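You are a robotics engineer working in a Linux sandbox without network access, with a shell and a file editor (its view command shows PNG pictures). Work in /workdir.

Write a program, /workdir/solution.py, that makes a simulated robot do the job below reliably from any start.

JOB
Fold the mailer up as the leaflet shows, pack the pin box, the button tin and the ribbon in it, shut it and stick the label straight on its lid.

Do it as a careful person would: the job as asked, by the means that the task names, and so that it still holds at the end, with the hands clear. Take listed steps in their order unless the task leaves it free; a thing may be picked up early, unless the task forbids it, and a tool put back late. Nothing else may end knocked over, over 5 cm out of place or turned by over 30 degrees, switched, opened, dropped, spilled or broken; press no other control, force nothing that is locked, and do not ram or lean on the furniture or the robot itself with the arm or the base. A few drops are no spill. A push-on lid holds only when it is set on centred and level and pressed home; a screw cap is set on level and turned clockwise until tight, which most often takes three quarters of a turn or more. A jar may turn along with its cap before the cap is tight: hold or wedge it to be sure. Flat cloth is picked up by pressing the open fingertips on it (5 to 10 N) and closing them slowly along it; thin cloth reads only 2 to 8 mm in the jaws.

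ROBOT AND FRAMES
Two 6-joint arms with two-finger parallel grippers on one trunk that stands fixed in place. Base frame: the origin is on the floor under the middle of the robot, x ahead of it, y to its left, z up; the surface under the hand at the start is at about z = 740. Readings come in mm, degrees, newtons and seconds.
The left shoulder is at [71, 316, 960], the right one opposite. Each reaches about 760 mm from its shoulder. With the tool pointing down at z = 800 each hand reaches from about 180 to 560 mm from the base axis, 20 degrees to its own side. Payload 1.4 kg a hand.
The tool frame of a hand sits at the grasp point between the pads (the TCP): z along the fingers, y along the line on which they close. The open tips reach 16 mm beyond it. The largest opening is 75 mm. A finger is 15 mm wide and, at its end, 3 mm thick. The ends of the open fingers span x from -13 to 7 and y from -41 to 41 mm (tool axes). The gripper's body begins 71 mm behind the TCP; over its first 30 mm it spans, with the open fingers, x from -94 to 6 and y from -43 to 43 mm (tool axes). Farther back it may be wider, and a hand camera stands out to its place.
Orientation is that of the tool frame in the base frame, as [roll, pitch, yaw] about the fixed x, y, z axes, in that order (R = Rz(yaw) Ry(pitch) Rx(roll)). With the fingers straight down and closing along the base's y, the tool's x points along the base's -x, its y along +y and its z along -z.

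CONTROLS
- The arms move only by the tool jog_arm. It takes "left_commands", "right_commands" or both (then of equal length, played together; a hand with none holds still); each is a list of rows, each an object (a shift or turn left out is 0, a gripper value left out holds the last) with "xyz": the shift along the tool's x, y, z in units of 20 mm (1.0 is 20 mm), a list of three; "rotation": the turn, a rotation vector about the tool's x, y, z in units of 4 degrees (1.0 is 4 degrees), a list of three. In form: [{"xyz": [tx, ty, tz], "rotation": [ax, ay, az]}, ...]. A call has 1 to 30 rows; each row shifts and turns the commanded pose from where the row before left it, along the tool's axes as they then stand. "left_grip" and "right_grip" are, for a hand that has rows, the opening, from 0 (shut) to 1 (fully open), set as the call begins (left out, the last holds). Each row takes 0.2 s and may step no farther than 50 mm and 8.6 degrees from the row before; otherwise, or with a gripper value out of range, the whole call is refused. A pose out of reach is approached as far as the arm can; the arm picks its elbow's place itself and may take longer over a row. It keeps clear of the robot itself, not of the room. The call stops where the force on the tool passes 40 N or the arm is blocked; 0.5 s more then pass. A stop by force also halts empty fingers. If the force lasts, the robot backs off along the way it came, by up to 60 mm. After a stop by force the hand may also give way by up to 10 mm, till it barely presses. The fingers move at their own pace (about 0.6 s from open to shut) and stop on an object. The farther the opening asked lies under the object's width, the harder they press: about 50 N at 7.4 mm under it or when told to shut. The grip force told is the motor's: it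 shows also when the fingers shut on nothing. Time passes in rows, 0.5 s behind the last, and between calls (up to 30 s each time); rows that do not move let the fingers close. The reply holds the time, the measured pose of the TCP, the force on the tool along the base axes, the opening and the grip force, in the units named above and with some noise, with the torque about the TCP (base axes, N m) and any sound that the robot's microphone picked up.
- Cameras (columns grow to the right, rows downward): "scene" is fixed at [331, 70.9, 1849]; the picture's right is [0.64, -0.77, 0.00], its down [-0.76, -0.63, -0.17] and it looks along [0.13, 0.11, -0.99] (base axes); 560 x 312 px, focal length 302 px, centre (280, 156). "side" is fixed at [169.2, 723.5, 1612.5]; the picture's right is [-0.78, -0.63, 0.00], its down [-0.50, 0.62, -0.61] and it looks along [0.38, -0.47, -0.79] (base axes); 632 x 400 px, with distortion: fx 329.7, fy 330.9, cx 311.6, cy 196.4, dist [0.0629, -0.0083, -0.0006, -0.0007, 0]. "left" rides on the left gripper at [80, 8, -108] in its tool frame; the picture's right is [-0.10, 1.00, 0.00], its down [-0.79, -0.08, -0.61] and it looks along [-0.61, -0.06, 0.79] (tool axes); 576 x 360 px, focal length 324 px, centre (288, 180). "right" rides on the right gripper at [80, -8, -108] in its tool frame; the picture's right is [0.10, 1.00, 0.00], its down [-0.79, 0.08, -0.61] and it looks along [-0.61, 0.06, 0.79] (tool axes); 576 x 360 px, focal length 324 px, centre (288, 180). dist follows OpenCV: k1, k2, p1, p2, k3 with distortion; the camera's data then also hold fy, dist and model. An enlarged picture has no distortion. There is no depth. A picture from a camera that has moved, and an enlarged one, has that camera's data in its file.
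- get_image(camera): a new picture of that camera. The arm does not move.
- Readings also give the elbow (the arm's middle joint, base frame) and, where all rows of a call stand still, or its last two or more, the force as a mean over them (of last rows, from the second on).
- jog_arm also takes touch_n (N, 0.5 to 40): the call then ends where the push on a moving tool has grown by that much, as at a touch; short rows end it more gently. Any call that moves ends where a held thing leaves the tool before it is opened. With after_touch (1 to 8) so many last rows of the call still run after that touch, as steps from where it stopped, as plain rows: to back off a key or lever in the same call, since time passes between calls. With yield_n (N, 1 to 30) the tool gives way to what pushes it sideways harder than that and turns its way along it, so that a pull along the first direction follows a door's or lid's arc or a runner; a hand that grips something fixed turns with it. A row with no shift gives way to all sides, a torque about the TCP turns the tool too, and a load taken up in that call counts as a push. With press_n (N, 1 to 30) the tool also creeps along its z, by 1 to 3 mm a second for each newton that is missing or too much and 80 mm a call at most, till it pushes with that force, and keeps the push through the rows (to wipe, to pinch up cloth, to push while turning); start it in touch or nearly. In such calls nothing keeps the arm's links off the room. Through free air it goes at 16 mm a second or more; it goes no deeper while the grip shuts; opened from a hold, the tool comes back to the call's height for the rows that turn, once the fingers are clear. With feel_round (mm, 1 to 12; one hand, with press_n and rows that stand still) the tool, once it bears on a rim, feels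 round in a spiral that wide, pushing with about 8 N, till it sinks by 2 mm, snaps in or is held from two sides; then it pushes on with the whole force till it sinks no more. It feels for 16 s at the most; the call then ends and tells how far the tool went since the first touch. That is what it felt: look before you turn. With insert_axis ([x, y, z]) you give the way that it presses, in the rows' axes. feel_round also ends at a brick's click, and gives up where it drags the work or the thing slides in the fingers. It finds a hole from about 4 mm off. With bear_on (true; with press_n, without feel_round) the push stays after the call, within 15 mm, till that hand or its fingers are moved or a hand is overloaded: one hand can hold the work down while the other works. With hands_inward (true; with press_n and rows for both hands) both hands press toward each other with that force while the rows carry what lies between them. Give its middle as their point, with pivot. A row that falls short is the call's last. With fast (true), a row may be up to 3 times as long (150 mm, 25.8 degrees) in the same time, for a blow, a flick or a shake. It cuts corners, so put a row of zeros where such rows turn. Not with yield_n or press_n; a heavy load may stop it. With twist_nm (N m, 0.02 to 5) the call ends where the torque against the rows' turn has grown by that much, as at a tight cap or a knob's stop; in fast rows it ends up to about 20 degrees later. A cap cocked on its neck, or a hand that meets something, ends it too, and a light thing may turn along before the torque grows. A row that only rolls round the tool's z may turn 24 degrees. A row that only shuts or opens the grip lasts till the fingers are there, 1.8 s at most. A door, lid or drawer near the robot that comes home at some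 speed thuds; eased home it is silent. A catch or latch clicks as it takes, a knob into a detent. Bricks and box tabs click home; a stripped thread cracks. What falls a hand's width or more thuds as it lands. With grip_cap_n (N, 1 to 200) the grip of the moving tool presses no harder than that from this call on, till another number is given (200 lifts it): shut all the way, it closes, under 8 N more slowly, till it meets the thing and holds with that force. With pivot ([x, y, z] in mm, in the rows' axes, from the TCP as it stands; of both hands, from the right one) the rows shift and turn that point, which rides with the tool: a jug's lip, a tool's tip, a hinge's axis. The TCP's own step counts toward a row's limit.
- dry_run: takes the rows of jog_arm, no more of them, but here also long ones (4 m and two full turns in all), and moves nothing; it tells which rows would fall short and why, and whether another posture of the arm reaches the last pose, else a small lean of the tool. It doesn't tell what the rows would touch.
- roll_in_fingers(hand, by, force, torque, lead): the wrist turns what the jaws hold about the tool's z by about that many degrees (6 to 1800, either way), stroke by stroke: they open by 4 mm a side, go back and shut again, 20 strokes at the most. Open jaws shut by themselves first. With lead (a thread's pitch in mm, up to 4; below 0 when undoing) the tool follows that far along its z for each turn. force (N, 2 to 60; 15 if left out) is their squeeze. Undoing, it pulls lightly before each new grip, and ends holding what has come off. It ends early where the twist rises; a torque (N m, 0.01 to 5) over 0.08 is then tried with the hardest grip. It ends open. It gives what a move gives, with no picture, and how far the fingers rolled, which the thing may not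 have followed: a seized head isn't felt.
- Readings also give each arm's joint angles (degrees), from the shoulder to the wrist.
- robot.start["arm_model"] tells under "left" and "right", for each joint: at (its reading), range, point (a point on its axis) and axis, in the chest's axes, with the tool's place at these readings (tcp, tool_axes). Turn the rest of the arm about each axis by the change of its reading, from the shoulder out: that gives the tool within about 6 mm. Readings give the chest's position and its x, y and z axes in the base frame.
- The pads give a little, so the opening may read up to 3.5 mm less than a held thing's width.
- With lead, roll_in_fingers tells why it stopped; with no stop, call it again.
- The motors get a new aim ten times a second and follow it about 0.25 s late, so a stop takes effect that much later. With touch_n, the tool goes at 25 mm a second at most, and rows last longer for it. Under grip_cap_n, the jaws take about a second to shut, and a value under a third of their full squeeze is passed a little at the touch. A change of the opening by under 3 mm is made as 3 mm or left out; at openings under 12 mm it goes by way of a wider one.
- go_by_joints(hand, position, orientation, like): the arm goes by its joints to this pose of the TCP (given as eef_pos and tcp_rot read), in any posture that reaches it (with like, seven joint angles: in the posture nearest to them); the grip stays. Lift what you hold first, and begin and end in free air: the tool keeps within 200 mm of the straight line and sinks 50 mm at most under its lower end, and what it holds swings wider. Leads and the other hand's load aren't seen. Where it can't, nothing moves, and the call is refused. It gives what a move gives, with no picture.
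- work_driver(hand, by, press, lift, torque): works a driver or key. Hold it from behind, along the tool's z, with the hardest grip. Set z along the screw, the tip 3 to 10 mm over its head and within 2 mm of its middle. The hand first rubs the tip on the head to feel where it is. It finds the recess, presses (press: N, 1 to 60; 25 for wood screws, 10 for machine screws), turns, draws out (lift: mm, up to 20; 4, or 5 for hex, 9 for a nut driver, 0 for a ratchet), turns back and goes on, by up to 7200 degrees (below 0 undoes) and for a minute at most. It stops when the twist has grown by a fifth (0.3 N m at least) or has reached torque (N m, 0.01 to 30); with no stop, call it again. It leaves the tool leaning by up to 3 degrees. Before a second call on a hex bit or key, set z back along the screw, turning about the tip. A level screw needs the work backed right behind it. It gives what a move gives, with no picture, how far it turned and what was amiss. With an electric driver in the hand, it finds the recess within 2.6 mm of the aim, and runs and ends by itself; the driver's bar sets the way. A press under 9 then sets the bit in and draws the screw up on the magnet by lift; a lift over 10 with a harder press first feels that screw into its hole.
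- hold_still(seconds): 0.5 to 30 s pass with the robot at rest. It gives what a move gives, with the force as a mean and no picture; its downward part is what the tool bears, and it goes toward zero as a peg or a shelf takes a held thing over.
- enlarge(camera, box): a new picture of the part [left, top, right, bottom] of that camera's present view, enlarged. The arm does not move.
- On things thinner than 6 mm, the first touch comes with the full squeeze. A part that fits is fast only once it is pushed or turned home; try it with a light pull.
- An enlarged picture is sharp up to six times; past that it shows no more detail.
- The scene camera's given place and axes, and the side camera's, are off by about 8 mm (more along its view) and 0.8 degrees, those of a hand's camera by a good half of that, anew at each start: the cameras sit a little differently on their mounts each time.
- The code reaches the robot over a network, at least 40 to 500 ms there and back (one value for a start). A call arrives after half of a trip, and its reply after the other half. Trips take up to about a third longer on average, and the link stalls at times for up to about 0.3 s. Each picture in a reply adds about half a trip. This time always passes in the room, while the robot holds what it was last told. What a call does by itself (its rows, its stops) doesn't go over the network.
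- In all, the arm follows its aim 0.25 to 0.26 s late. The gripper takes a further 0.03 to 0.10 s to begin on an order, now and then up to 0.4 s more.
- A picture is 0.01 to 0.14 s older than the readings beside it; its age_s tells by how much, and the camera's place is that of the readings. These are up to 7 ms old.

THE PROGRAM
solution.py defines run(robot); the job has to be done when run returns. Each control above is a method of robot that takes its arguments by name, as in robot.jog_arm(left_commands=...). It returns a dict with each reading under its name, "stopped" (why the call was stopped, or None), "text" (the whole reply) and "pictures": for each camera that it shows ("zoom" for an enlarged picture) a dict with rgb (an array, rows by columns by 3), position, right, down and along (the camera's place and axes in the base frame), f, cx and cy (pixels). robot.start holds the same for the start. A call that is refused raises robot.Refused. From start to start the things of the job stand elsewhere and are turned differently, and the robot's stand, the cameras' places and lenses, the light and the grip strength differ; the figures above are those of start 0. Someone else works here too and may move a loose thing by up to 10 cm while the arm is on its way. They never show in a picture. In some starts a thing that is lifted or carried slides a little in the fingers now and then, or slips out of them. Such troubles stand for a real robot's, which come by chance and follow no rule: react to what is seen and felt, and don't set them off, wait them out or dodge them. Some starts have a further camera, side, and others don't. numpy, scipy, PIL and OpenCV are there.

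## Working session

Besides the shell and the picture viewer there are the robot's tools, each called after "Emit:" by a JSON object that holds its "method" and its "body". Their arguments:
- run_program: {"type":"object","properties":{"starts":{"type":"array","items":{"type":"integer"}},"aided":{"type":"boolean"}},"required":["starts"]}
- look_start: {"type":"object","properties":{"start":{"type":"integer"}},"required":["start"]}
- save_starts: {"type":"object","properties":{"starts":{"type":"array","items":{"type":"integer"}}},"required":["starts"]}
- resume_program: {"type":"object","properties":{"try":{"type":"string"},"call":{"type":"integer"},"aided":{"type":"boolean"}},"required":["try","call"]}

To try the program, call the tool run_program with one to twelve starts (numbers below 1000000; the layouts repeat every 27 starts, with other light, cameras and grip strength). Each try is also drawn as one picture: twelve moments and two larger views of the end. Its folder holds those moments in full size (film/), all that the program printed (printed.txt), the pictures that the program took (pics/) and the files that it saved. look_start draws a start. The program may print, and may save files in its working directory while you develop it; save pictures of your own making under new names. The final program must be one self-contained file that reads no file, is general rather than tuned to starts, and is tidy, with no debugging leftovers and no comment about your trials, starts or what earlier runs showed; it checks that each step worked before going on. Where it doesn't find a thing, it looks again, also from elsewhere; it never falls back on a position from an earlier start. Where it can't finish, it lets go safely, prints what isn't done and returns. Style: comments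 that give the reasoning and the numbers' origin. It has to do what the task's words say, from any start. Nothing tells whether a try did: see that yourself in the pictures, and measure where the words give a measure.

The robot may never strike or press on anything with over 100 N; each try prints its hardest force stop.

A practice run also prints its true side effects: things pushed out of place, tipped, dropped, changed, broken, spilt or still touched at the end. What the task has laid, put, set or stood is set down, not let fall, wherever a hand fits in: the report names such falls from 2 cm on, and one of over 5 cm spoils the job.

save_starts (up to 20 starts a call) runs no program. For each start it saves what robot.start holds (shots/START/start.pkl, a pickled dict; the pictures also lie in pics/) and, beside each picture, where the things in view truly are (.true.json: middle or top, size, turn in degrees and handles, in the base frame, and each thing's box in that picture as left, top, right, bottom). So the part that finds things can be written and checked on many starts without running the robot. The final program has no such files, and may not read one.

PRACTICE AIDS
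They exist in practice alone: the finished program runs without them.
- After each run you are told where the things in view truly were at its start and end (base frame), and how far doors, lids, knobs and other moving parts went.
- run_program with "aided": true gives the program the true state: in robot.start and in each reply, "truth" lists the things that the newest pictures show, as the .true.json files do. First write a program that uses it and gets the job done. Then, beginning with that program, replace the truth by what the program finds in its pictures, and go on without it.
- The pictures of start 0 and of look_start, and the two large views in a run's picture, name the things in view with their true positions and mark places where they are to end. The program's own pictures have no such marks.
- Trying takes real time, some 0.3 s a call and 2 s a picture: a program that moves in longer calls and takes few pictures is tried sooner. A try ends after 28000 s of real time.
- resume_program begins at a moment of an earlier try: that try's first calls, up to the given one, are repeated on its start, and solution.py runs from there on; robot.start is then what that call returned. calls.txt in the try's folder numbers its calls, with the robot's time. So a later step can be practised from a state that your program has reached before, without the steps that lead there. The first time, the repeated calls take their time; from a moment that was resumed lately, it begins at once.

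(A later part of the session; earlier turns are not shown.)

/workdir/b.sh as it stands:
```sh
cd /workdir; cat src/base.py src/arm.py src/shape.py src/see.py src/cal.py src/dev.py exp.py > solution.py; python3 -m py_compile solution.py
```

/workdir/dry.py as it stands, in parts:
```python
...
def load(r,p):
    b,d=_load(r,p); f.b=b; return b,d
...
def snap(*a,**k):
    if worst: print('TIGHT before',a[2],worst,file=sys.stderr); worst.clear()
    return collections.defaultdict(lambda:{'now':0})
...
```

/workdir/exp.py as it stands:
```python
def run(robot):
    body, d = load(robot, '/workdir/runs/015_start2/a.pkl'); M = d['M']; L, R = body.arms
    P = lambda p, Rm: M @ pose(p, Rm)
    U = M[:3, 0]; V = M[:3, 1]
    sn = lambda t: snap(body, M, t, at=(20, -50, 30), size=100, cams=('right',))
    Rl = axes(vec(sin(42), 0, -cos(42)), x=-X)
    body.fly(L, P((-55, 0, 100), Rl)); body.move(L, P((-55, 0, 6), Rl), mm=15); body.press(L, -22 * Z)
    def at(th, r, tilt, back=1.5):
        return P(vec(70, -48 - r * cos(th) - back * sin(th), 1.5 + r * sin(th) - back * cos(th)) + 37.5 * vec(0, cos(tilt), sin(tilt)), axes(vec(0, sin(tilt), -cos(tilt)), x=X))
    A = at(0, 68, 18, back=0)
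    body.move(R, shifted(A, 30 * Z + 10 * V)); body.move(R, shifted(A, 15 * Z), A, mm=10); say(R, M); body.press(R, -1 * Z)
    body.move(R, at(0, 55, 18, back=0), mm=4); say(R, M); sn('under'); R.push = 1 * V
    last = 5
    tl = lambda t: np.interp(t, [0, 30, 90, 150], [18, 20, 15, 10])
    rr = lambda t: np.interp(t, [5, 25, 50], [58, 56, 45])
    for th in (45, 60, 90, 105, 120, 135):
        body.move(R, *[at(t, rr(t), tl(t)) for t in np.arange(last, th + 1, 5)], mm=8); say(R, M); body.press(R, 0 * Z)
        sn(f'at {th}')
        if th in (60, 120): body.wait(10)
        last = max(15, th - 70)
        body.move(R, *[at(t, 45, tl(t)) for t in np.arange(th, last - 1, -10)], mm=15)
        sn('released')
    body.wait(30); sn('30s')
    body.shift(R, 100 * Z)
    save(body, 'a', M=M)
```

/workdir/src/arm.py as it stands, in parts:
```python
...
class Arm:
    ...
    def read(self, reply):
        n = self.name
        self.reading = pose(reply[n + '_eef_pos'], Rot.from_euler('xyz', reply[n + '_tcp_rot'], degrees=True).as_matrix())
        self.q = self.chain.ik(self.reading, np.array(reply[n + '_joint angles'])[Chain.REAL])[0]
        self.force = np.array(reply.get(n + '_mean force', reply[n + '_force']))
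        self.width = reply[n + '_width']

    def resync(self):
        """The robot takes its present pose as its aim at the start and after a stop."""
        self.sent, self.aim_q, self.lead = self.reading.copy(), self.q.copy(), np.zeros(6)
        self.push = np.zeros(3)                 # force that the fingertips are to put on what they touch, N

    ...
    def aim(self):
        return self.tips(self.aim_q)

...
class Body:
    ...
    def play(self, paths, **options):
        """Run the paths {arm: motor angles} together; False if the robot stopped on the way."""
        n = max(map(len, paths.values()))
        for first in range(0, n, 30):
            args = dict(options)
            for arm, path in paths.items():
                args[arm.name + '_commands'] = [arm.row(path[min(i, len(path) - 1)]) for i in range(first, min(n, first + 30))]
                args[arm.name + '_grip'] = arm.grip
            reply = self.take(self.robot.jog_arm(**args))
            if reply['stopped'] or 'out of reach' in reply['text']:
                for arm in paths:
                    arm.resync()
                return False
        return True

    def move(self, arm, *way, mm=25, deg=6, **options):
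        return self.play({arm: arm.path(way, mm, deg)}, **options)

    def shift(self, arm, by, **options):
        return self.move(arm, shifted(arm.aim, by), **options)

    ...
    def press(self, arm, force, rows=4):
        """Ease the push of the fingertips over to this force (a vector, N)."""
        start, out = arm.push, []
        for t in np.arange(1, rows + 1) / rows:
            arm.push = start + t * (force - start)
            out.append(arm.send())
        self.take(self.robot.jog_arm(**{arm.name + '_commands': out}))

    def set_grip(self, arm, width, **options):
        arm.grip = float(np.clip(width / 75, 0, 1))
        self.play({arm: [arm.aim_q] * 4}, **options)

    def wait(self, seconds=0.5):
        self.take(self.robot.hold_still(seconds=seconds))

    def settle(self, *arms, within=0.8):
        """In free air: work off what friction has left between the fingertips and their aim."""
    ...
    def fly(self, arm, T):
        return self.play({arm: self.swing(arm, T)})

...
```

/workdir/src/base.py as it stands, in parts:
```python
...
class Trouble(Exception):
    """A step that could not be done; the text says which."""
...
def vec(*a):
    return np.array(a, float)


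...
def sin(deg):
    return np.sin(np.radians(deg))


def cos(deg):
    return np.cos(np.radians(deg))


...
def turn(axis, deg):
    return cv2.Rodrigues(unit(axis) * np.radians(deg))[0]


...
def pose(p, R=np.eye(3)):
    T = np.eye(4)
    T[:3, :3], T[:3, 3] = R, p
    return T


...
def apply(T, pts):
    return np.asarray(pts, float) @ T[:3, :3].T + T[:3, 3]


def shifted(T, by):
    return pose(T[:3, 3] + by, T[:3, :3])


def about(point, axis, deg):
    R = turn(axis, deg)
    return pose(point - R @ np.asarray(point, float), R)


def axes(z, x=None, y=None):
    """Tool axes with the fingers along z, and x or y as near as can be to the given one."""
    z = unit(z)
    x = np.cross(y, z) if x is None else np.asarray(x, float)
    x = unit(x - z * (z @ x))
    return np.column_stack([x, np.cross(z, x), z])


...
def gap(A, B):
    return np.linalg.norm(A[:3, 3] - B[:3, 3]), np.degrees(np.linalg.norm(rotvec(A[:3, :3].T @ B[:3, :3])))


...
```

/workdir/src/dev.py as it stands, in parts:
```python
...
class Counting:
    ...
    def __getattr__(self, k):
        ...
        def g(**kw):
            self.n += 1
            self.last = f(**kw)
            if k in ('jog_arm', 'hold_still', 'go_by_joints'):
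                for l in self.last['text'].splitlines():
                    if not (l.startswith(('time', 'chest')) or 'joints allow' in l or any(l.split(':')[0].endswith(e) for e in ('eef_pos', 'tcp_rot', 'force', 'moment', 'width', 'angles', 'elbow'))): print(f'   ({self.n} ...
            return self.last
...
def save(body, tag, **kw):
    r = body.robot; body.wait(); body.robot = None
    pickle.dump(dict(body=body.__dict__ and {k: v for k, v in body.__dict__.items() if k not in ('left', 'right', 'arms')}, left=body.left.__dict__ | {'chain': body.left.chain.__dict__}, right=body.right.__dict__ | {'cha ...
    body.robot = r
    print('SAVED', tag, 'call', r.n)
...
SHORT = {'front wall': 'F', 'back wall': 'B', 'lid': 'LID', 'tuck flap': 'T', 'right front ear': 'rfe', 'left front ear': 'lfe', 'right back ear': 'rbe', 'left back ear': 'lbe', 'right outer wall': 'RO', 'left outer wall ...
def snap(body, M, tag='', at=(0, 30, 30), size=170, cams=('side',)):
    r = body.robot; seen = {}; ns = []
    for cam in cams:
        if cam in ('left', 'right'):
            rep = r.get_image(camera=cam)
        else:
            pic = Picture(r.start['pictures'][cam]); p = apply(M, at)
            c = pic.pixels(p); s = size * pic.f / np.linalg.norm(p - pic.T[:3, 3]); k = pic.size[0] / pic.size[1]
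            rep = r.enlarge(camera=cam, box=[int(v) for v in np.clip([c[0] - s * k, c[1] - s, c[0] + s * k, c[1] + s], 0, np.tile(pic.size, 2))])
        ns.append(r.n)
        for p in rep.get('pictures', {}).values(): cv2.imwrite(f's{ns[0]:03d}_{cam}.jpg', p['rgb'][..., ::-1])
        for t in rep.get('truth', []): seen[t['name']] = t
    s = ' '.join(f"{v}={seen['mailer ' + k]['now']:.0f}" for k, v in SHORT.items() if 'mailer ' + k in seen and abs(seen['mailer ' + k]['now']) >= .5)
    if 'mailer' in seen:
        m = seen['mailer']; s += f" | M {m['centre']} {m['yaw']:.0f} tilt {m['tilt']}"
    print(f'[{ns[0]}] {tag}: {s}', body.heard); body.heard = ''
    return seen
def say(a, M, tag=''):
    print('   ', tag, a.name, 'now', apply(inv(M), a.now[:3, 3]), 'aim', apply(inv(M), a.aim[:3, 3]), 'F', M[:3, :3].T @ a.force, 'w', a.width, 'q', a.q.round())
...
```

Emit:
{"method": "resume_program", "body": {"try": "015_start2", "call": 95, "aided": true}}

```text
start 2: the program ran to its end; ended at 298 s after 44 calls; force stops 1, the hardest at 64 N; side effects: mailer is still touched; picture: runs/023_start2/film.png
truly, at the start (base frame, mm): mailer middle [342.0, -5.0, 741.0], turned -86.0 degrees; pin box middle [394.0, 351.0, 756.0], turned 142.0 degrees; mailer inside top [346.0, -5.0, 743.0], turned -86.0 degrees; button tin middle [448.0, 407.0, 756.0], turned 124.0 degrees; ribbon middle [339.0, 294.0, 756.0], turned 156.0 degrees; label middle [576.0, -270.0, 815.0], turned -113.0 degrees; mailer front wall middle [263.0, -11.0, 741.0], turned to 0.0 degrees (shut 90.0, open 0.0); mailer right front ear middle [273.0, -122.0, 741.0], turned to -0.0 degrees (shut 90.0, open 0.0); mailer right outer wall middle [351.0, -129.0, 741.0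], turned to -0.0 degrees (shut 90.0, open 0.0); mailer left front ear middle [256.0, 100.0, 741.0], turned to -0.0 degrees (shut 90.0, open 0.0); mailer back wall middle [422.0, 1.0, 741.0], turned to -0.0 degrees (shut 90.0, open 0.0); mailer right wall top middle [354.0, -162.0, 741.0], turned to -0.0 degrees (shut 90.0, open 0.0); mailer left outer wall middle [333.0, 119.0, 741.0], turned to -0.0 degrees (shut 90.0, open 0.0); mailer right back ear middle [428.0, -110.0, 741.0], turned to 0.0 degrees (shut 90.0, open 0.0); mailer right inner wall middle [356.0, -195.0, 741.0], turned to -0.0 degrees (shut 90.0, open 0.0); mailer left wall top middle [330.0, 153.0, 741.0], turned to -0.0 degrees (shut 90.0, open 0.0)
truly, at the end (base frame, mm): mailer middle [341.0, -7.0, 741.0], turned -85.0 degrees; pin box middle [394.0, 351.0, 756.0], turned 142.0 degrees; mailer inside top [345.0, -7.0, 743.0], turned -85.0 degrees; button tin middle [448.0, 407.0, 756.0], turned 124.0 degrees; ribbon middle [339.0, 294.0, 756.0], turned 156.0 degrees; label middle [576.0, -270.0, 815.0], turned -113.0 degrees; mailer left outer wall middle [330.0, 116.0, 742.0], turned to 0.1 degrees (shut 90.0, open 0.0); mailer left back ear middle [409.0, 110.0, 742.0], turned to 0.0 degrees (shut 90.0, open 0.0); mailer back wall middle [420.0, 0.0, 741.0], turned to -0.0 degrees (shut 90.0, open 0.0); mailer left front ear middle [254.0, 97.0, 744.0], turned to 0.0 degrees (shut 90.0, open 0.0); mailer front wall middle [262.0, -14.0, 744.0], turned to 5.1 degrees (shut 90.0, open 0.0); mailer left wall top middle [328.0, 150.0, 742.0], turned to -0.0 degrees (shut 90.0, open 0.0); mailer left inner wall middle [325.0, 183.0, 742.0], turned to -0.0 degrees (shut 90.0, open 0.0); mailer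 right outer wall middle [352.0, -131.0, 742.0], turned to 0.0 degrees (shut 90.0, open 0.0); mailer right front ear middle [273.0, -125.0, 744.0], turned to -0.4 degrees (shut 90.0, open 0.0); mailer right wall top middle [355.0, -164.0, 742.0], turned to -0.0 degrees (shut 90.0, open 0.0)
truly, parts that move: mailer front wall turns from 90 (shut) to 0 (open) degrees: 0 at the start, 0 to 8 on the way, 5.1 at the end; mailer right front ear turns from 90 (shut) to 0 (open) degrees: -0 at the start, -0.4 to -0 on the way, -0.4 at the end; mailer right outer wall turns from 90 (shut) to 0 (open) degrees: -0 at the start, -0 to 0.1 on the way, 0 at the end; mailer left front ear turns from 90 (shut) to 0 (open) degrees: -0 at the start, -0 to -0 on the way, 0 at the end; mailer back wall turns from 90 (shut) to 0 (open) degrees: -0 at the start, -0 to 0.2 on the way, -0 at the end; mailer right wall top turns from 90 (shut) to 0 (open) degrees: -0 at the start, -0 to -0 on the way, -0 at the end; mailer left outer wall turns from 90 (shut) to 0 (open) degrees: -0 at the start, -0 to 0.1 on the way, 0.1 at the end; mailer right back ear turns from 90 (shut) to 0 (open) degrees: 0 at the start, 0 to 0 on the way, 0 at the end
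tilt 0 
   (104) stops so far: 1, the hardest at 64 N
     right now [105.3 -27.   25.4] aim [ 70.1 -47.   45.9] F [ 1.9 -2.7  1. ] w 74.9 q [ 51.  26. 129.  14. 106. -48.]
   (105) stops so far: 1, the hardest at 64 N
[106] at 45: F=5 | M [347.0, -4.0, 741.0] -83 tilt 0 
   (107) stops so far: 1, the hardest at 64 N
[108] released:  | M [347.0, -4.0, 742.0] -83 tilt 0 
   (109) stops so far: 1, the hardest at 64 N
     right now [105.5 -21.1  29.2] aim [ 70.1 -36.1  51. ] F [ 2.4 -2.5 -0.5] w 74.9 q [ 49.  27. 126.  19. 105. -49.]
   (110) stops so far: 1, the hardest at 64 N
[111] at 60: F=5 | M [345.0, -5.0, 742.0] -83 tilt 0 
   (112) stops so far: 1, the hardest at 64 N
   (113) stops so far: 1, the hardest at 64 N
[114] released:  | M [345.0, -5.0, 742.0] -83 tilt 0 
   (115) stops so far: 1, the hardest at 64 N
     right now [104.    1.1  35.9] aim [ 70.1 -13.3  56.2] F [ 1.6 -2.9  1.8] w 74.9 q [ 46.  29. 119.  24. 103. -52.]
   (116) stops so far: 1, the hardest at 64 N
[117] at 90: F=5 | M [343.0, -6.0, 742.0] -84 tilt 0 
   (118) stops so far: 1, the hardest at 64 N
[119] released:  | M [343.0, -6.0, 742.0] -84 tilt 0 
   (120) stops so far: 1, the hardest at 64 N
     right now [102.5  12.6  33.9] aim [70.1 -1.4 54.3] F [ 1.8 -2.9  1.5] w 74.9 q [ 44.  31. 115.  26. 101. -53.]
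   (121) stops so far: 1, the hardest at 64 N
[122] at 105: F=5 | M [341.0, -7.0, 742.0] -85 tilt 0 
   (123) stops so far: 1, the hardest at 64 N
[124] released: F=3 | M [341.0, -7.0, 742.0] -85 tilt 0 
   (125) stops so far: 1, the hardest at 64 N
     right now [102.8  25.8  27.9] aim [70.1  9.7 49.3] F [ 2.1 -2.7  1.6] w 74.9 q [ 43.  34. 111.  28. 100. -54.]
   (126) stops so far: 1, the hardest at 64 N
[127] at 120: F=5 | M [341.0, -7.0, 742.0] -85 tilt 0 
   (128) stops so far: 1, the hardest at 64 N
   (129) stops so far: 1, the hardest at 64 N
[130] released: F=5 | M [341.0, -7.0, 742.0] -85 tilt 0 
   (131) stops so far: 1, the hardest at 64 N
     right now [102.9  34.7  22.8] aim [70.1 19.5 41.7] F [ 3.3 -4.8  1.1] w 74.9 q [ 41.  37. 108.  29. 100. -55.]
   (132) stops so far: 1, the hardest at 64 N
[133] at 135: F=5 | M [341.0, -7.0, 742.0] -85 tilt 0 
   (134) stops so far: 1, the hardest at 64 N
[135] released: F=5 | M [341.0, -7.0, 742.0] -85 tilt 0 
   (136) stops so far: 1, the hardest at 64 N
[137] 30s: F=5 | M [341.0, -7.0, 742.0] -85 tilt 0 
   (138) stops so far: 1, the hardest at 64 N
   (139) stops so far: 1, the hardest at 64 N
SAVED a call 139
```

```bash
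cd /workdir && head -20 runs/023_start2/printed.txt | cut -c1-260
```

```text
   (96) left hand out of reach, approached as far as the arm can: row 16 (row 16: the arm would meet the other arm; short by 4.0 mm and 1.0 degrees)
   (98) stops so far: 1, the hardest at 64 N
   (98) stopped in row 4 (left hand): the force on the tool passed its limit at 64 N (the readings are from after the stop); the commanded pose is now the measured one
   (99) stops so far: 1, the hardest at 64 N
   (100) stops so far: 1, the hardest at 64 N
     right now [103.7 -55.2  17.4] aim [ 70.1 -80.4  13.1] F [-1.8 -6.1 28.4] w 74.6 q [ 56.  25. 134.  11. 109. -43.]
   (101) stops so far: 1, the hardest at 64 N
   (102) stops so far: 1, the hardest at 64 N
     right now [103.3 -53.3  15.6] aim [ 70.1 -67.4  13.1] F [ -2.6 -10.4  27.6] w 74.9 q [ 55.  26. 132.  15. 106. -45.]
[103] under:  | M [343.0, -5.0, 742.0] -85 tilt 0 
   (104) stops so far: 1, the hardest at 64 N
     right now [105.3 -27.   25.4] aim [ 70.1 -47.   45.9] F [ 1.9 -2.7  1. ] w 74.9 q [ 51.  26. 129.  14. 106. -48.]
   (105) stops so far: 1, the hardest at 64 N
[106] at 45: F=5 | M [347.0, -4.0, 741.0] -83 tilt 0 
   (107) stops so far: 1, the hardest at 64 N
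[108] released:  | M [347.0, -4.0, 742.0] -83 tilt 0 
   (109) stops so far: 1, the hardest at 64 N
     right now [105.5 -21.1  29.2] aim [ 70.1 -36.1  51. ] F [ 2.4 -2.5 -0.5] w 74.9 q [ 49.  27. 126.  19. 105. -49.]
   (110) stops so far: 1, the hardest at 64 N
[111] at 60: F=5 | M [345.0, -5.0, 742.0] -83 tilt 0 
```

```bash
cd /workdir
python3 - <<'EOF'
s=open('/workdir/src/arm.py').read()
s=s.replace("""                for arm in paths:
                    arm.resync()
                return False
""","""                for arm in self.arms if reply['stopped'] else paths:
                    arm.resync()
                raise Trouble('an arm was stopped on its way')
""")
open('/workdir/src/arm.py','w').write(s)
s=open('/workdir/src/dev.py').read()
s=s.replace("('time', 'chest')","('time', 'chest', 'stops so')")
open('/workdir/src/dev.py','w').write(s)
s=open('/workdir/exp.py').read()
s=s.replace("    body.fly(L,","    body.move(R, P((80, -75, 50), axes(vec(0, .2, -1), x=X)))\n    body.fly(L,").replace('vec(70,','vec(78,').replace('42','38')
open('/workdir/exp.py','w').write(s)
EOF
sh b.sh && python3 dry.py
```

```text
dry okTIGHT before under {'arm': -14}
TIGHT before at 45 {'arm': 2}
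TIGHT before released {'arm': 3}
TIGHT before at 60 {'arm': 2}
TIGHT before released {'arm': 4}
TIGHT before at 90 {'arm': 2}
TIGHT before released {'arm': 4}
TIGHT before at 105 {'arm': 2}
TIGHT before released {'arm': 2}
TIGHT before at 120 {'arm': 2}
TIGHT before released {'arm': 2}
TIGHT before at 135 {'arm': 2}
TIGHT before released {'arm': 2}
```

```bash
cd /workdir && python3 - <<'EOF'
s=open('/workdir/exp.py').read()
s=s.replace("axes(vec(0, .2, -1), x=X)","axes(vec(-.3, .2, -1), x=X)")
s=s.replace("37.5 * vec(0, cos(tilt), sin(tilt)), axes(vec(0, sin(tilt), -cos(tilt)), x=X))","37.5 * turn(Y, 15) @ vec(0, cos(tilt), sin(tilt)), turn(Y, 15) @ axes(vec(0, sin(tilt), -cos(tilt)), x=X))").replace('vec(78,','vec(70,')
open('/workdir/exp.py','w').write(s)
EOF
sh b.sh && python3 dry.py
```

```text
dry ok
```

Emit:
{"method": "resume_program", "body": {"try": "015_start2", "call": 95, "aided": true}}

```text
start 2: the program ran to its end; ended at 299 s after 45 calls; force stops 0; side effects: mailer is still touched; picture: runs/024_start2/film.png
truly, at the start (base frame, mm): mailer middle [342.0, -5.0, 741.0], turned -86.0 degrees; pin box middle [394.0, 351.0, 756.0], turned 142.0 degrees; mailer inside top [346.0, -5.0, 743.0], turned -86.0 degrees; button tin middle [448.0, 407.0, 756.0], turned 124.0 degrees; ribbon middle [339.0, 294.0, 756.0], turned 156.0 degrees; label middle [576.0, -270.0, 815.0], turned -113.0 degrees; mailer front wall middle [263.0, -11.0, 741.0], turned to 0.0 degrees (shut 90.0, open 0.0); mailer right front ear middle [273.0, -122.0, 741.0], turned to -0.0 degrees (shut 90.0, open 0.0); mailer right outer wall middle [351.0, -129.0, 741.0], turned to -0.0 degrees (shut 90.0, open 0.0); mailer left front ear middle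 [256.0, 100.0, 741.0], turned to -0.0 degrees (shut 90.0, open 0.0); mailer back wall middle [422.0, 1.0, 741.0], turned to -0.0 degrees (shut 90.0, open 0.0); mailer right wall top middle [354.0, -162.0, 741.0], turned to -0.0 degrees (shut 90.0, open 0.0); mailer left outer wall middle [333.0, 119.0, 741.0], turned to -0.0 degrees (shut 90.0, open 0.0); mailer right back ear middle [428.0, -110.0, 741.0], turned to 0.0 degrees (shut 90.0, open 0.0); mailer right inner wall middle [356.0, -195.0, 741.0], turned to -0.0 degrees (shut 90.0, open 0.0); mailer left wall top middle [330.0, 153.0, 741.0], turned to -0.0 degrees (shut 90.0, open 0.0)
truly, at the end (base frame, mm): mailer middle [345.0, -7.0, 741.0], turned -85.0 degrees; pin box middle [394.0, 351.0, 756.0], turned 142.0 degrees; mailer inside top [349.0, -7.0, 743.0], turned -85.0 degrees; button tin middle [448.0, 407.0, 756.0], turned 124.0 degrees; ribbon middle [339.0, 294.0, 756.0], turned 156.0 degrees; label middle [576.0, -270.0, 815.0], turned -113.0 degrees; mailer left outer wall middle [335.0, 116.0, 742.0], turned to 0.0 degrees (shut 90.0, open 0.0); mailer left front ear middle [258.0, 97.0, 744.0], turned to 0.0 degrees (shut 90.0, open 0.0); mailer left back ear middle [413.0, 110.0, 742.0], turned to 0.0 degrees (shut 90.0, open 0.0); mailer left wall top middle [332.0, 150.0, 742.0], turned to -0.0 degrees (shut 90.0, open 0.0); mailer front wall middle [266.0, -14.0, 745.0], turned to 5.8 degrees (shut 90.0, open 0.0); mailer back wall middle [424.0, -1.0, 741.0], turned to 0.0 degrees (shut 90.0, open 0.0); mailer left inner wall middle [329.0, 183.0, 742.0], turned to -0.0 degrees (shut 90.0, open 0.0); mailer left lid wing middle [493.0, 109.0, 742.0], turned to 0.0 degrees (shut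 90.0, open 0.0); mailer lid middle [502.0, 6.0, 742.0], turned to -0.0 degrees (shut 90.0, open 0.0); mailer right outer wall middle [355.0, -131.0, 741.0], turned to -0.0 degrees (shut 90.0, open 0.0)
truly, parts that move: mailer front wall turns from 90 (shut) to 0 (open) degrees: 0 at the start, 0 to 9.5 on the way, 5.8 at the end; mailer right front ear turns from 90 (shut) to 0 (open) degrees: -0 at the start, -0 to -0 on the way, 0 at the end; mailer right outer wall turns from 90 (shut) to 0 (open) degrees: -0 at the start, -0 to -0 on the way, -0 at the end; mailer left front ear turns from 90 (shut) to 0 (open) degrees: -0 at the start, -0 to -0 on the way, 0 at the end; mailer back wall turns from 90 (shut) to 0 (open) degrees: -0 at the start, -0 to -0 on the way, 0 at the end; mailer right wall top turns from 90 (shut) to 0 (open) degrees: -0 at the start, -0 to -0 on the way, -0 at the end; mailer left outer wall turns from 90 (shut) to 0 (open) degrees: -0 at the start, -0 to 0.1 on the way, 0 at the end; mailer right back ear turns from 90 (shut) to 0 (open) degrees: 0 at the start, 0 to 0 on the way, 0 at the end
     right now [ 74.2 -80.8  14.1] aim [ 73.1 -80.4  12.7] F [ 1.8 -0.6  8.8] w 74.9 q [ 53.  16. 146.  -4.  91. -39.]
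     right now [ 75.  -78.5  12.4] aim [ 73.1 -67.4  12.7] F [ 2.3 -6.  12.1] w 74.9 q [ 51.  17. 143.  -1.  89. -40.]
[104] under: F=8 | M [344.0, -6.0, 741.0] -85 tilt 0 
     right now [ 73.6 -42.4  45.5] aim [ 73.2 -47.   45.4] F [ 1.5 -3.1  0.7] w 74.9 q [ 48.  13. 139.   3.  90. -43.]
[107] at 45: F=10 | M [344.0, -6.0, 741.0] -85 tilt 0 
[109] released: F=6 | M [344.0, -6.0, 741.0] -85 tilt 0 
     right now [ 73.1 -37.4  48. ] aim [ 73.  -36.1  50.6] F [ 1.5 -2.8 -0.3] w 74.9 q [ 46.  14. 135.   8.  88. -45.]
[112] at 60: F=6 | M [344.0, -6.0, 741.0] -85 tilt 0 
[115] released: F=6 | M [344.0, -6.0, 741.0] -85 tilt 0 
     right now [ 71.  -14.   52.9] aim [ 72.6 -13.3  55.8] F [ 1.1 -3.4  0.7] w 74.9 q [ 42.  18. 128.  14.  85. -48.]
[118] at 90: F=6 | M [344.0, -6.0, 741.0] -85 tilt 0 
[120] released: F=6 | M [344.0, -6.0, 741.0] -85 tilt 0 
     right now [71.8 -2.4 51.7] aim [72.4 -1.4 53.9] F [ 2.  -5.5  0.8] w 74.9 q [ 40.  20. 125.  16.  83. -50.]
[123] at 105: F=6 | M [344.0, -6.0, 741.0] -85 tilt 0 
[125] released: F=6 | M [344.0, -6.0, 741.0] -85 tilt 0 
     right now [72.   8.7 47. ] aim [72.2  9.7 49. ] F [ 2.3 -5.1  1.2] w 74.9 q [ 39.  23. 122.  17.  82. -52.]
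[128] at 120: F=6 | M [344.0, -7.0, 741.0] -85 tilt 0 
[131] released: F=6 | M [344.0, -7.0, 741.0] -85 tilt 0 
     right now [70.9 19.6 38.1] aim [71.9 19.5 41.4] F [ 0.4 -2.   0.2] w 74.9 q [ 38.  26. 118.  19.  81. -53.]
[134] at 135: F=6 | M [344.0, -7.0, 741.0] -85 tilt 0 
[136] released: F=6 | M [344.0, -7.0, 741.0] -85 tilt 0 
[138] 30s: F=6 | M [345.0, -7.0, 741.0] -85 tilt 0 
SAVED a call 140
```

```bash
cd /workdir && cat > exp.py <<'EOF'
def run(robot):
    body, d = load(robot, '/workdir/runs/008_start2/cal.pkl'); M = d['M']; L, R = body.arms
    P = lambda p, Rm: M @ pose(p, Rm)
    U = M[:3, 0]; V = M[:3, 1]
    sn = lambda t: snap(body, M, t, at=(150, 0, 30), size=100, cams=('side', 'right'))
    Rr = axes(vec(-sin(3), 0, -cos(3)), x=-Y)
    body.set_grip(R, 70)
    T = P((190.5, -24, 1.5), Rr)
    body.fly(R, shifted(T, 60 * Z)); body.move(R, shifted(T, 8 * Z)); body.settle(R)
    body.move(R, T, mm=4); body.press(R, -14 * Z)
    R.grip = 50 / 75
    body.play({R: [R.aim_q] * 4}, grip_cap_n=8); say(R, M)
    T = P((220.2 - R.width / 2, -24, 1.5), Rr)
    H = apply(M, (220.2 - R.width - 2, 0, 3))
    for th in (15, 25, 35, 45):
        body.move(R, about(H, -V, th) @ T, deg=5); say(R, M); sn(f'arc {th}')
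    body.set_grip(R, 75)
    body.press(R, 0 * Z); body.shift(R, -40 * R.aim[:3, 2]); sn('away')
    def at(th, r, tilt=15, v=-20, half=3, dz=0):
        Rr = axes(vec(-sin(tilt), 0, -cos(tilt)), x=-Y)
        return P(vec(93.3 + r * cos(th) + 1.5 * sin(th), v, 1.5 + r * sin(th) - 1.5 * cos(th) + dz) + half * vec(-cos(tilt), 0, sin(tilt)), Rr)
    body.fly(R, at(0, 140, 55, dz=70)); body.set_grip(R, 0)
    Rl = axes(vec(sin(35), 0, -cos(35)), x=-X)
    body.fly(L, P((-10, 0, 100), Rl)); body.move(L, P((-10, 0, 6), Rl), mm=15); body.press(L, -22 * Z)
    body.move(R, at(0, 140, 55), mm=10); body.press(R, -2 * Z)
    save(body, 'a', M=M)
    body.move(R, at(0, 110, 55), mm=5); say(R, M); sn('in'); R.push = 0 * Z
    body.move(R, at(0, 80, 55, dz=4), mm=8); say(R, M); sn('under')
    body.move(R, at(0, 50, 55, dz=8), mm=8); say(R, M); sn('under')
    last = 15
    for th in (45, 60, 90, 110, 130):
        tl = lambda t: np.interp(t, [0, 90, 150], [55, 30, 20])
        body.move(R, *[at(t, 50, tl(t), half=-3) for t in np.arange(last, th + 1, 5)], mm=8); say(R, M)
        s = sn(f'at {th}')
        if s['mailer right outer wall']['now'] < 20: return
        if th in (60, 110): body.wait(10)
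        last = max(15, th - 75)
        body.move(R, *[at(t, 50, tl(t), half=-3) for t in np.arange(th, last - 1, -15)], mm=15)
        sn('released')
    body.wait(30); sn('30s')
EOF
sh b.sh && python3 dry.py
```

```text
dry ok
```

Emit:
{"method": "resume_program", "body": {"try": "008_start2", "call": 61, "aided": true}}

```text
start 2: the program crashed; ended at 184 s after 41 calls; force stops 1, the hardest at 42 N; side effects: mailer is still touched; picture: runs/025_start2/film.png
truly, at the start (base frame, mm): mailer middle [342.0, -5.0, 741.0], turned -86.0 degrees; pin box middle [394.0, 351.0, 756.0], turned 142.0 degrees; mailer inside top [346.0, -5.0, 743.0], turned -86.0 degrees; button tin middle [448.0, 407.0, 756.0], turned 124.0 degrees; ribbon middle [339.0, 294.0, 756.0], turned 156.0 degrees; label middle [576.0, -270.0, 815.0], turned -113.0 degrees; mailer front wall middle [263.0, -11.0, 741.0], turned to 0.0 degrees (shut 90.0, open 0.0); mailer right front ear middle [273.0, -122.0, 741.0], turned to -0.0 degrees (shut 90.0, open 0.0); mailer right outer wall middle [351.0, -129.0, 741.0], turned to -0.0 degrees (shut 90.0, open 0.0); mailer left front ear middle [256.0, 100.0, 741.0], turned to -0.0 degrees (shut 90.0, open 0.0); mailer back wall middle [422.0, 1.0, 741.0], turned to -0.0 degrees (shut 90.0, open 0.0); mailer right wall top middle [354.0, -162.0, 741.0], turned to -0.0 degrees (shut 90.0, open 0.0); mailer left outer wall middle [333.0, 119.0, 741.0], turned to -0.0 degrees (shut 90.0, open 0.0); mailer right back ear middle [428.0, -110.0, 741.0], turned to 0.0 degrees (shut 90.0, open 0.0); mailer right inner wall middle [356.0, -195.0, 741.0], turned to -0.0 degrees (shut 90.0, open 0.0); mailer left wall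 top middle [330.0, 153.0, 741.0], turned to -0.0 degrees (shut 90.0, open 0.0)
truly, at the end (base frame, mm): mailer middle [339.0, 39.0, 741.0], turned -84.0 degrees; pin box middle [393.0, 364.0, 756.0], turned 137.0 degrees; mailer inside top [343.0, 39.0, 743.0], turned -84.0 degrees; button tin middle [451.0, 417.0, 756.0], turned 120.0 degrees; ribbon middle [335.0, 311.0, 756.0], turned 154.0 degrees; label middle [576.0, -270.0, 815.0], turned -113.0 degrees; mailer right inner wall middle [357.0, -151.0, 748.0], turned to 10.0 degrees (shut 90.0, open 0.0); mailer back wall middle [418.0, 46.0, 742.0], turned to 0.0 degrees (shut 90.0, open 0.0); mailer front wall middle [260.0, 31.0, 742.0], turned to 0.1 degrees (shut 90.0, open 0.0); mailer right wall top middle [354.0, -118.0, 742.0], turned to 0.5 degrees (shut 90.0, open 0.0); mailer right outer wall middle [351.0, -85.0, 742.0], turned to 0.6 degrees (shut 90.0, open 0.0); mailer right back ear middle [427.0, -65.0, 742.0], turned to 0.1 degrees (shut 90.0, open 0.0); mailer right front ear middle [272.0, -80.0, 742.0], turned to 0.1 degrees (shut 90.0, open 0.0); mailer left outer wall middle [327.0, 162.0, 742.0], turned to 0.0 degrees (shut 90.0, open 0.0); mailer left back ear middle [405.0, 157.0, 742.0], turned to 0.0 degrees (shut 90.0, open 0.0); mailer lid middle [495.0, 54.0, 741.0], turned to -0.0 degrees (shut 90.0, open 0.0)
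truly, parts that move: mailer front wall turns from 90 (shut) to 0 (open) degrees: 0 at the start, 0 to 0.1 on the way, 0.1 at the end; mailer right front ear turns from 90 (shut) to 0 (open) degrees: -0 at the start, -0 to 0.1 on the way, 0.1 at the end; mailer right outer wall turns from 90 (shut) to 0 (open) degrees: -0 at the start, -0.1 to 0.6 on the way, 0.6 at the end; mailer left front ear turns from 90 (shut) to 0 (open) degrees: -0 at the start, -0 to -0 on the way, 0 at the end; mailer back wall turns from 90 (shut) to 0 (open) degrees: -0 at the start, -0 to -0 on the way, 0 at the end; mailer right wall top turns from 90 (shut) to 0 (open) degrees: -0 at the start, -0.4 to 8.3 on the way, 0.5 at the end; mailer left outer wall turns from 90 (shut) to 0 (open) degrees: -0 at the start, -0 to -0 on the way, 0 at the end; mailer right back ear turns from 90 (shut) to 0 (open) degrees: 0 at the start, 0 to 0.1 on the way, 0.1 at the end
     right now [194.2 -25.4  -0. ] aim [190.5 -24.1   1.5] F [-0.2  1.5 18.6] w 62.0 q [ 16.  33. 119.  29.  85.  13.]
     right now [190.4 -25.4   8.2] aim [188.5 -24.1  10.1] F [ 2.3 -0.9 15. ] w 61.7 q [ 23.  35. 113.  38.  97.  21.]
[72] arc 15: RT=4 RI=11 | M [342.0, -7.0, 742.0] -86 tilt 0 
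     right now [187.2 -25.7  13.5] aim [186.8 -24.   15.6] F [ 3.  -0.6 14.8] w 61.4 q [ 28.  39. 107.  45. 106.  27.]
[75] arc 25: RT=8 RI=17 | M [342.0, -7.0, 742.0] -86 tilt 0 
     right now [180.9 -25.9  15. ] aim [184.1 -24.   20.7] F [-0.2  3.4 11. ] w 48.8 q [ 33.  45. 100.  53. 113.  35.]
[78] arc 35: RI=9 | M [343.0, -5.0, 742.0] -86 tilt 0 
     right now [177.6 -26.   17.9] aim [180.6 -24.   25.3] F [ 3.3 -1.  12.1] w 48.8 q [ 37.  52.  92.  64. 120.  43.]
[81] arc 45: RI=9 | M [343.0, -5.0, 742.0] -86 tilt 0 
[86] away: RI=9 | M [342.0, -4.0, 742.0] -86 tilt 0 
SAVED a call 95
     right now [219.7 -18.7   1.3] aim [201.6 -20.    2.5] F [12.9  0.2  4.3] w 0.0 q [-13.  50. 109.  40.  36. -23.]
[97] in: RI=8 | M [343.0, -4.0, 741.0] -86 tilt 0 
     right now [216.4 -18.2   1.5] aim [171.6 -20.    6.5] F [26.6 -3.5  9.2] w 0.0 q [-11.  46. 113.  35.  40. -16.]
[100] under: RI=8 | M [343.0, -4.0, 741.0] -86 tilt 0 
   (102) stopped in row 4 (left hand): the force on the tool passed its limit at 42 N (the readings are from after the stop); the commanded pose is now the measured one
Traceback (most recent call last):
  File "solution.py", line 739, in run
    body.move(R, at(0, 50, 55, dz=8), mm=8); say(R, M); sn('under')
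    ~~~~~~~~~^^^^^^^^^^^^^^^^^^^^^^^^^^^^^^
  File "solution.py", line 291, in move
    return self.play({arm: arm.path(way, mm, deg)}, **options)
           ~~~~~~~~~^^^^^^^^^^^^^^^^^^^^^^^^^^^^^^^^^^^^^^^^^^
  File "solution.py", line 287, in play
    raise Trouble('an arm was stopped on its way')
<run_path>.Trouble: an arm was stopped on its way
```

```bash
cd /workdir && cat > exp.py <<'EOF'
def run(robot):
    body, d = load(robot, '/workdir/runs/025_start2/a.pkl'); M = d['M']; L, R = body.arms
    P = lambda p, Rm: M @ pose(p, Rm)
    U = M[:3, 0]; V = M[:3, 1]
    sn = lambda t: snap(body, M, t, at=(150, 0, 30), size=100, cams=('side', 'right'))
    def at(th, r, tilt=15, v=-20, half=37.5, dz=0):
        Rr = axes(vec(-sin(tilt), 0, -cos(tilt)), x=-Y)
        return P(vec(93.3 + r * cos(th) + 1.5 * sin(th), v, 1.5 + r * sin(th) - 1.5 * cos(th) + dz) + half * vec(-cos(tilt), 0, sin(tilt)), Rr)
    R.push = 0 * Z; body.move(R, at(0, 140, 62, dz=20)); body.set_grip(R, 75)
    body.move(R, at(0, 140, 62, dz=2), mm=6); body.press(R, -1 * Z)
    body.move(R, at(0, 114, 62, dz=2), mm=5); say(R, M); sn('in'); R.push = 0 * Z
    body.move(R, at(0, 95, 62, dz=8), mm=5); say(R, M); sn('under')
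    if gap(R.now, R.aim)[0] > 15: return
    body.move(R, at(0, 50, 62, dz=8), mm=8); say(R, M); sn('under')
    if gap(R.now, R.aim)[0] > 15: return
    save(body, 'a', M=M)
EOF
sh b.sh && python3 dry.py
```

```text
dry ok
```

Emit:
{"method": "resume_program", "body": {"try": "025_start2", "call": 95, "aided": true}}

```text
start 2: the program ran to its end; ended at 194 s after 14 calls; force stops 0; side effects: mailer is still touched; mailer right inner is still touched; picture: runs/026_start2/film.png
truly, at the start (base frame, mm): mailer middle [342.0, -5.0, 741.0], turned -86.0 degrees; pin box middle [394.0, 351.0, 756.0], turned 142.0 degrees; mailer inside top [346.0, -5.0, 743.0], turned -86.0 degrees; button tin middle [448.0, 407.0, 756.0], turned 124.0 degrees; ribbon middle [339.0, 294.0, 756.0], turned 156.0 degrees; label middle [576.0, -270.0, 815.0], turned -113.0 degrees; mailer front wall middle [263.0, -11.0, 741.0], turned to 0.0 degrees (shut 90.0, open 0.0); mailer right front ear middle [273.0, -122.0, 741.0], turned to -0.0 degrees (shut 90.0, open 0.0); mailer right outer wall middle [351.0, -129.0, 741.0], turned to -0.0 degrees (shut 90.0, open 0.0); mailer left front ear middle [256.0, 100.0, 741.0], turned to -0.0 degrees (shut 90.0, open 0.0); mailer back wall middle [422.0, 1.0, 741.0], turned to -0.0 degrees (shut 90.0, open 0.0); mailer right wall top middle [354.0, -162.0, 741.0], turned to -0.0 degrees (shut 90.0, open 0.0); mailer left outer wall middle [333.0, 119.0, 741.0], turned to -0.0 degrees (shut 90.0, open 0.0); mailer right back ear middle [428.0, -110.0, 741.0], turned to 0.0 degrees (shut 90.0, open 0.0); mailer right inner wall middle [356.0, -195.0, 741.0], turned to -0.0 degrees (shut 90.0, open 0.0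); mailer left wall top middle [330.0, 153.0, 741.0], turned to -0.0 degrees (shut 90.0, open 0.0)
truly, at the end (base frame, mm): mailer middle [343.0, -5.0, 741.0], turned -86.0 degrees; pin box middle [394.0, 351.0, 756.0], turned 142.0 degrees; mailer inside top [347.0, -4.0, 743.0], turned -86.0 degrees; button tin middle [448.0, 407.0, 756.0], turned 124.0 degrees; ribbon middle [339.0, 294.0, 756.0], turned 156.0 degrees; label middle [576.0, -270.0, 815.0], turned -113.0 degrees; mailer right wall top middle [354.0, -161.0, 754.0], turned to 2.7 degrees (shut 90.0, open 0.0); mailer right outer wall middle [352.0, -128.0, 747.0], turned to 10.8 degrees (shut 90.0, open 0.0); mailer right inner wall middle [356.0, -191.0, 767.0], turned to 11.4 degrees (shut 90.0, open 0.0); mailer right front ear middle [273.0, -121.0, 742.0], turned to -0.0 degrees (shut 90.0, open 0.0); mailer back wall middle [422.0, 1.0, 741.0], turned to 0.0 degrees (shut 90.0, open 0.0); mailer front wall middle [264.0, -10.0, 742.0], turned to 0.0 degrees (shut 90.0, open 0.0); mailer left outer wall middle [334.0, 119.0, 742.0], turned to 0.0 degrees (shut 90.0, open 0.0); mailer right back ear middle [429.0, -110.0, 742.0], turned to 0.0 degrees (shut 90.0, open 0.0); mailer left back ear middle [413.0, 112.0, 742.0], turned to 0.0 degrees (shut 90.0, open 0.0); mailer left front ear middle [257.0, 101.0, 742.0], turned to 0.0 degrees (shut 90.0, open 0.0)
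truly, parts that move: mailer front wall turns from 90 (shut) to 0 (open) degrees: 0 at the start, 0 to 0 on the way, 0 at the end; mailer right front ear turns from 90 (shut) to 0 (open) degrees: -0 at the start, -0 to -0 on the way, -0 at the end; mailer right outer wall turns from 90 (shut) to 0 (open) degrees: -0 at the start, -0.1 to 10.8 on the way, 10.8 at the end; mailer left front ear turns from 90 (shut) to 0 (open) degrees: -0 at the start, -0 to -0 on the way, 0 at the end; mailer back wall turns from 90 (shut) to 0 (open) degrees: -0 at the start, -0 to -0 on the way, 0 at the end; mailer right wall top turns from 90 (shut) to 0 (open) degrees: -0 at the start, -0.2 to 8.3 on the way, 2.7 at the end; mailer left outer wall turns from 90 (shut) to 0 (open) degrees: -0 at the start, -0 to -0 on the way, 0 at the end; mailer right back ear turns from 90 (shut) to 0 (open) degrees: 0 at the start, 0 to 0 on the way, 0 at the end
     right now [195.5 -18.5  34.9] aim [189.7 -20.   35.1] F [5.6 3.7 0.7] w 74.9 q [-11.  49. 108.  48.  28. -27.]
[101] in: RI=9 | M [343.0, -5.0, 741.0] -86 tilt 0 
     right now [172.4 -20.5  38.8] aim [170.7 -20.   41.1] F [ 3.6  2.2 -2.6] w 74.9 q [ -7.  47. 111.  43.  27. -21.]
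[104] under: RO=3 RT=2 RI=11 | M [343.0, -5.0, 741.0] -86 tilt 0 
     right now [127.5 -20.8  37.5] aim [125.7 -20.   41.1] F [ 4.9  2.3 -2.7] w 74.9 q [  0.  43. 118.  24.  25.  -5.]
[107] under: RO=11 RT=3 RI=11 | M [343.0, -5.0, 741.0] -86 tilt 0 
SAVED a call 109
```

```bash
cd /workdir && python3 - <<'EOF'
s=open('/workdir/exp.py').read()
s=s[:s.index("    R.push = 0 * Z; body.move")].replace('025_','026_').replace("('side', 'right')","('side',)")
s+="""    last = 15
    for th in (30, 45, 60, 90, 110, 130, 145):
        tl = lambda t: np.interp(t, [0, 30, 90, 150], [62, 62, 30, 10])
        body.move(R, *[at(t, 50, tl(t)) for t in np.arange(last, th + 1, 5)], mm=8); say(R, M)
        s = sn(f'at {th}')
        if gap(R.now, R.aim)[0] > 15: break
        if th in (60, 110): body.wait(10)
        last = max(15, th - 75)
        body.move(R, *[at(t, 50, tl(t)) for t in np.arange(th, last - 1, -15)], mm=15)
        sn('released')
    body.wait(30); sn('30s')
"""
open('/workdir/exp.py','w').write(s)
EOF
sh b.sh && python3 dry.py
```

```text
dry okTIGHT before at 110 {'arm': -5}
TIGHT before released {'arm': -5}
TIGHT before at 130 {'arm': -7}
TIGHT before released {'arm': -9}
TIGHT before at 145 {'arm': -10}
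TIGHT before released {'arm': -10}
```

```bash
cd /workdir && sed -i 's/\[62, 62, 30, 10\]/[62, 62, 35, 38]/; s/^        s = sn/        if th == 60: body.set_grip(R, 60)\n        s = sn/; s/half=37.5/half=None/; s/^        Rr = axes/        half = R.grip * 37.5\n        Rr = axes/' exp.py && sed -i '/if th == 60: body.set_grip/d' exp.py && sh b.sh && python3 dry.py
```

```text
dry okTIGHT before at 130 {'arm': 0}
TIGHT before released {'arm': 0}
TIGHT before at 145 {'arm': -5}
TIGHT before released {'arm': -5}
```

```bash
cd /workdir && sed -i 's/\[62, 62, 35, 38\]/[62, 62, 40, 50]/; s/110, 130, 145/110, 130/' exp.py && sh b.sh && python3 dry.py
```

```text
dry ok
```

Emit:
{"method": "resume_program", "body": {"try": "026_start2", "call": 109, "aided": true}}

```text
start 2: the program ran to its end; ended at 283 s after 28 calls; force stops 0; side effects: mailer is still touched; picture: runs/027_start2/film.png
truly, at the start (base frame, mm): mailer middle [342.0, -5.0, 741.0], turned -86.0 degrees; pin box middle [394.0, 351.0, 756.0], turned 142.0 degrees; mailer inside top [346.0, -5.0, 743.0], turned -86.0 degrees; button tin middle [448.0, 407.0, 756.0], turned 124.0 degrees; ribbon middle [339.0, 294.0, 756.0], turned 156.0 degrees; label middle [576.0, -270.0, 815.0], turned -113.0 degrees; mailer front wall middle [263.0, -11.0, 741.0], turned to 0.0 degrees (shut 90.0, open 0.0); mailer right front ear middle [273.0, -122.0, 741.0], turned to -0.0 degrees (shut 90.0, open 0.0); mailer right outer wall middle [351.0, -129.0, 741.0], turned to -0.0 degrees (shut 90.0, open 0.0); mailer left front ear middle [256.0, 100.0, 741.0], turned to -0.0 degrees (shut 90.0, open 0.0); mailer back wall middle [422.0, 1.0, 741.0], turned to -0.0 degrees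 (shut 90.0, open 0.0); mailer right wall top middle [354.0, -162.0, 741.0], turned to -0.0 degrees (shut 90.0, open 0.0); mailer left outer wall middle [333.0, 119.0, 741.0], turned to -0.0 degrees (shut 90.0, open 0.0); mailer right back ear middle [428.0, -110.0, 741.0], turned to 0.0 degrees (shut 90.0, open 0.0); mailer right inner wall middle [356.0, -195.0, 741.0], turned to -0.0 degrees (shut 90.0, open 0.0); mailer left wall top middle [330.0, 153.0, 741.0], turned to -0.0 degrees (shut 90.0, open 0.0)
truly, at the end (base frame, mm): mailer middle [344.0, -5.0, 741.0], turned -86.0 degrees; pin box middle [394.0, 351.0, 756.0], turned 142.0 degrees; mailer inside top [348.0, -5.0, 743.0], turned -86.0 degrees; button tin middle [448.0, 407.0, 756.0], turned 124.0 degrees; ribbon middle [339.0, 294.0, 756.0], turned 156.0 degrees; label middle [576.0, -270.0, 815.0], turned -113.0 degrees; mailer right wall top middle [352.0, -124.0, 801.0], turned to -1.2 degrees (shut 90.0, open 0.0); mailer right inner wall middle [353.0, -139.0, 830.0], turned to -1.9 degrees (shut 90.0, open 0.0); mailer right outer wall middle [351.0, -111.0, 770.0], turned to 66.6 degrees (shut 90.0, open 0.0); mailer back wall middle [423.0, 0.0, 741.0], turned to 0.0 degrees (shut 90.0, open 0.0); mailer front wall middle [264.0, -11.0, 742.0], turned to 0.0 degrees (shut 90.0, open 0.0); mailer right front ear middle [274.0, -122.0, 742.0], turned to -0.0 degrees (shut 90.0, open 0.0); mailer left outer wall middle [335.0, 118.0, 742.0], turned to 0.0 degrees (shut 90.0, open 0.0); mailer left back ear middle [414.0, 111.0, 742.0], turned to 0.0 degrees (shut 90.0, open 0.0); mailer left front ear middle [258.0, 100.0, 742.0], turned to 0.0 degrees (shut 90.0, open 0.0); mailer right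 back ear middle [429.0, -111.0, 742.0], turned to 0.0 degrees (shut 90.0, open 0.0)
truly, parts that move: mailer front wall turns from 90 (shut) to 0 (open) degrees: 0 at the start, 0 to 0 on the way, 0 at the end; mailer right front ear turns from 90 (shut) to 0 (open) degrees: -0 at the start, -0 to -0 on the way, -0 at the end; mailer right outer wall turns from 90 (shut) to 0 (open) degrees: -0 at the start, -0 to 127 on the way, 66.6 at the end; mailer left front ear turns from 90 (shut) to 0 (open) degrees: -0 at the start, -0 to -0 on the way, 0 at the end; mailer back wall turns from 90 (shut) to 0 (open) degrees: -0 at the start, -0 to -0 on the way, 0 at the end; mailer right wall top turns from 90 (shut) to 0 (open) degrees: -0 at the start, -9.7 to 3.7 on the way, -1.2 at the end; mailer left outer wall turns from 90 (shut) to 0 (open) degrees: -0 at the start, -0 to -0 on the way, 0 at the end; mailer right back ear turns from 90 (shut) to 0 (open) degrees: 0 at the start, 0 to 0 on the way, 0 at the end
     right now [123.  -21.7  51.7] aim [119.8 -20.1  58.3] F [ 1.6  0.9 -4.1] w 74.9 q [  1.  40. 119.  25.  25.  -4.]
[111] at 30: RO=24 RT=1 RI=8 | M [343.0, -5.0, 741.0] -86 tilt 0 
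[113] released: RO=15 RT=4 RI=14 | M [343.0, -5.0, 741.0] -86 tilt 0 
     right now [113.9 -20.9  59.2] aim [109.  -20.   67.1] F [ 3.9  4.2 -3.3] w 74.9 q [  5.  35. 121.  23.  31.   3.]
[115] at 45: RO=35 RT=1 RI=10 | M [343.0, -5.0, 741.0] -86 tilt 0 
[117] released: RO=19 RT=4 RI=15 | M [343.0, -5.0, 741.0] -86 tilt 0 
     right now [101.7 -20.6  66.5] aim [ 96.  -20.   73.2] F [ 3.5  4.8 -1.9] w 74.9 q [  9.  31. 122.  22.  37.   9.]
[119] at 60: RO=51 RT=-2 RI=7 | M [343.0, -5.0, 741.0] -86 tilt 0 
[122] released: RO=24 RT=1 RI=10 | M [343.0, -5.0, 741.0] -86 tilt 0 
     right now [ 72.3 -19.7  71.4] aim [ 66.1 -20.1  75.6] F [ 3.   4.2 -2.7] w 74.9 q [ 18.  27. 119.  23.  49.  19.]
[124] at 90: RO=82 RT=1 RI=11 | M [343.0, -5.0, 741.0] -86 tilt 0 
[126] released: RO=40 RT=1 RI=11 | M [343.0, -5.0, 741.0] -86 tilt 0 
     right now [ 56.3 -21.2  70.7] aim [ 50.3 -20.1  74.7] F [ 1.5 -0.4  2.1] w 74.9 q [ 19.  28. 120.  20.  47.  22.]
[128] at 110: RO=103 RI=10 | M [343.0, -5.0, 741.0] -86 tilt 0 
[131] released: RO=59 RI=10 | M [343.0, -5.0, 741.0] -86 tilt 0 
     right now [ 40.6 -19.3  65.7] aim [ 36.6 -20.1  68. ] F [2.3 0.  3.5] w 74.9 q [ 20.  30. 121.  13.  43.  25.]
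[133] at 130: RO=127 RT=-10 RI=-13 | M [343.0, -5.0, 741.0] -86 tilt 0 
[135] released: RO=67 RT=-1 RI=-2 | M [343.0, -5.0, 741.0] -86 tilt 0 
[137] 30s: RO=67 RT=-1 RI=-2 | M [344.0, -5.0, 741.0] -86 tilt 0
```

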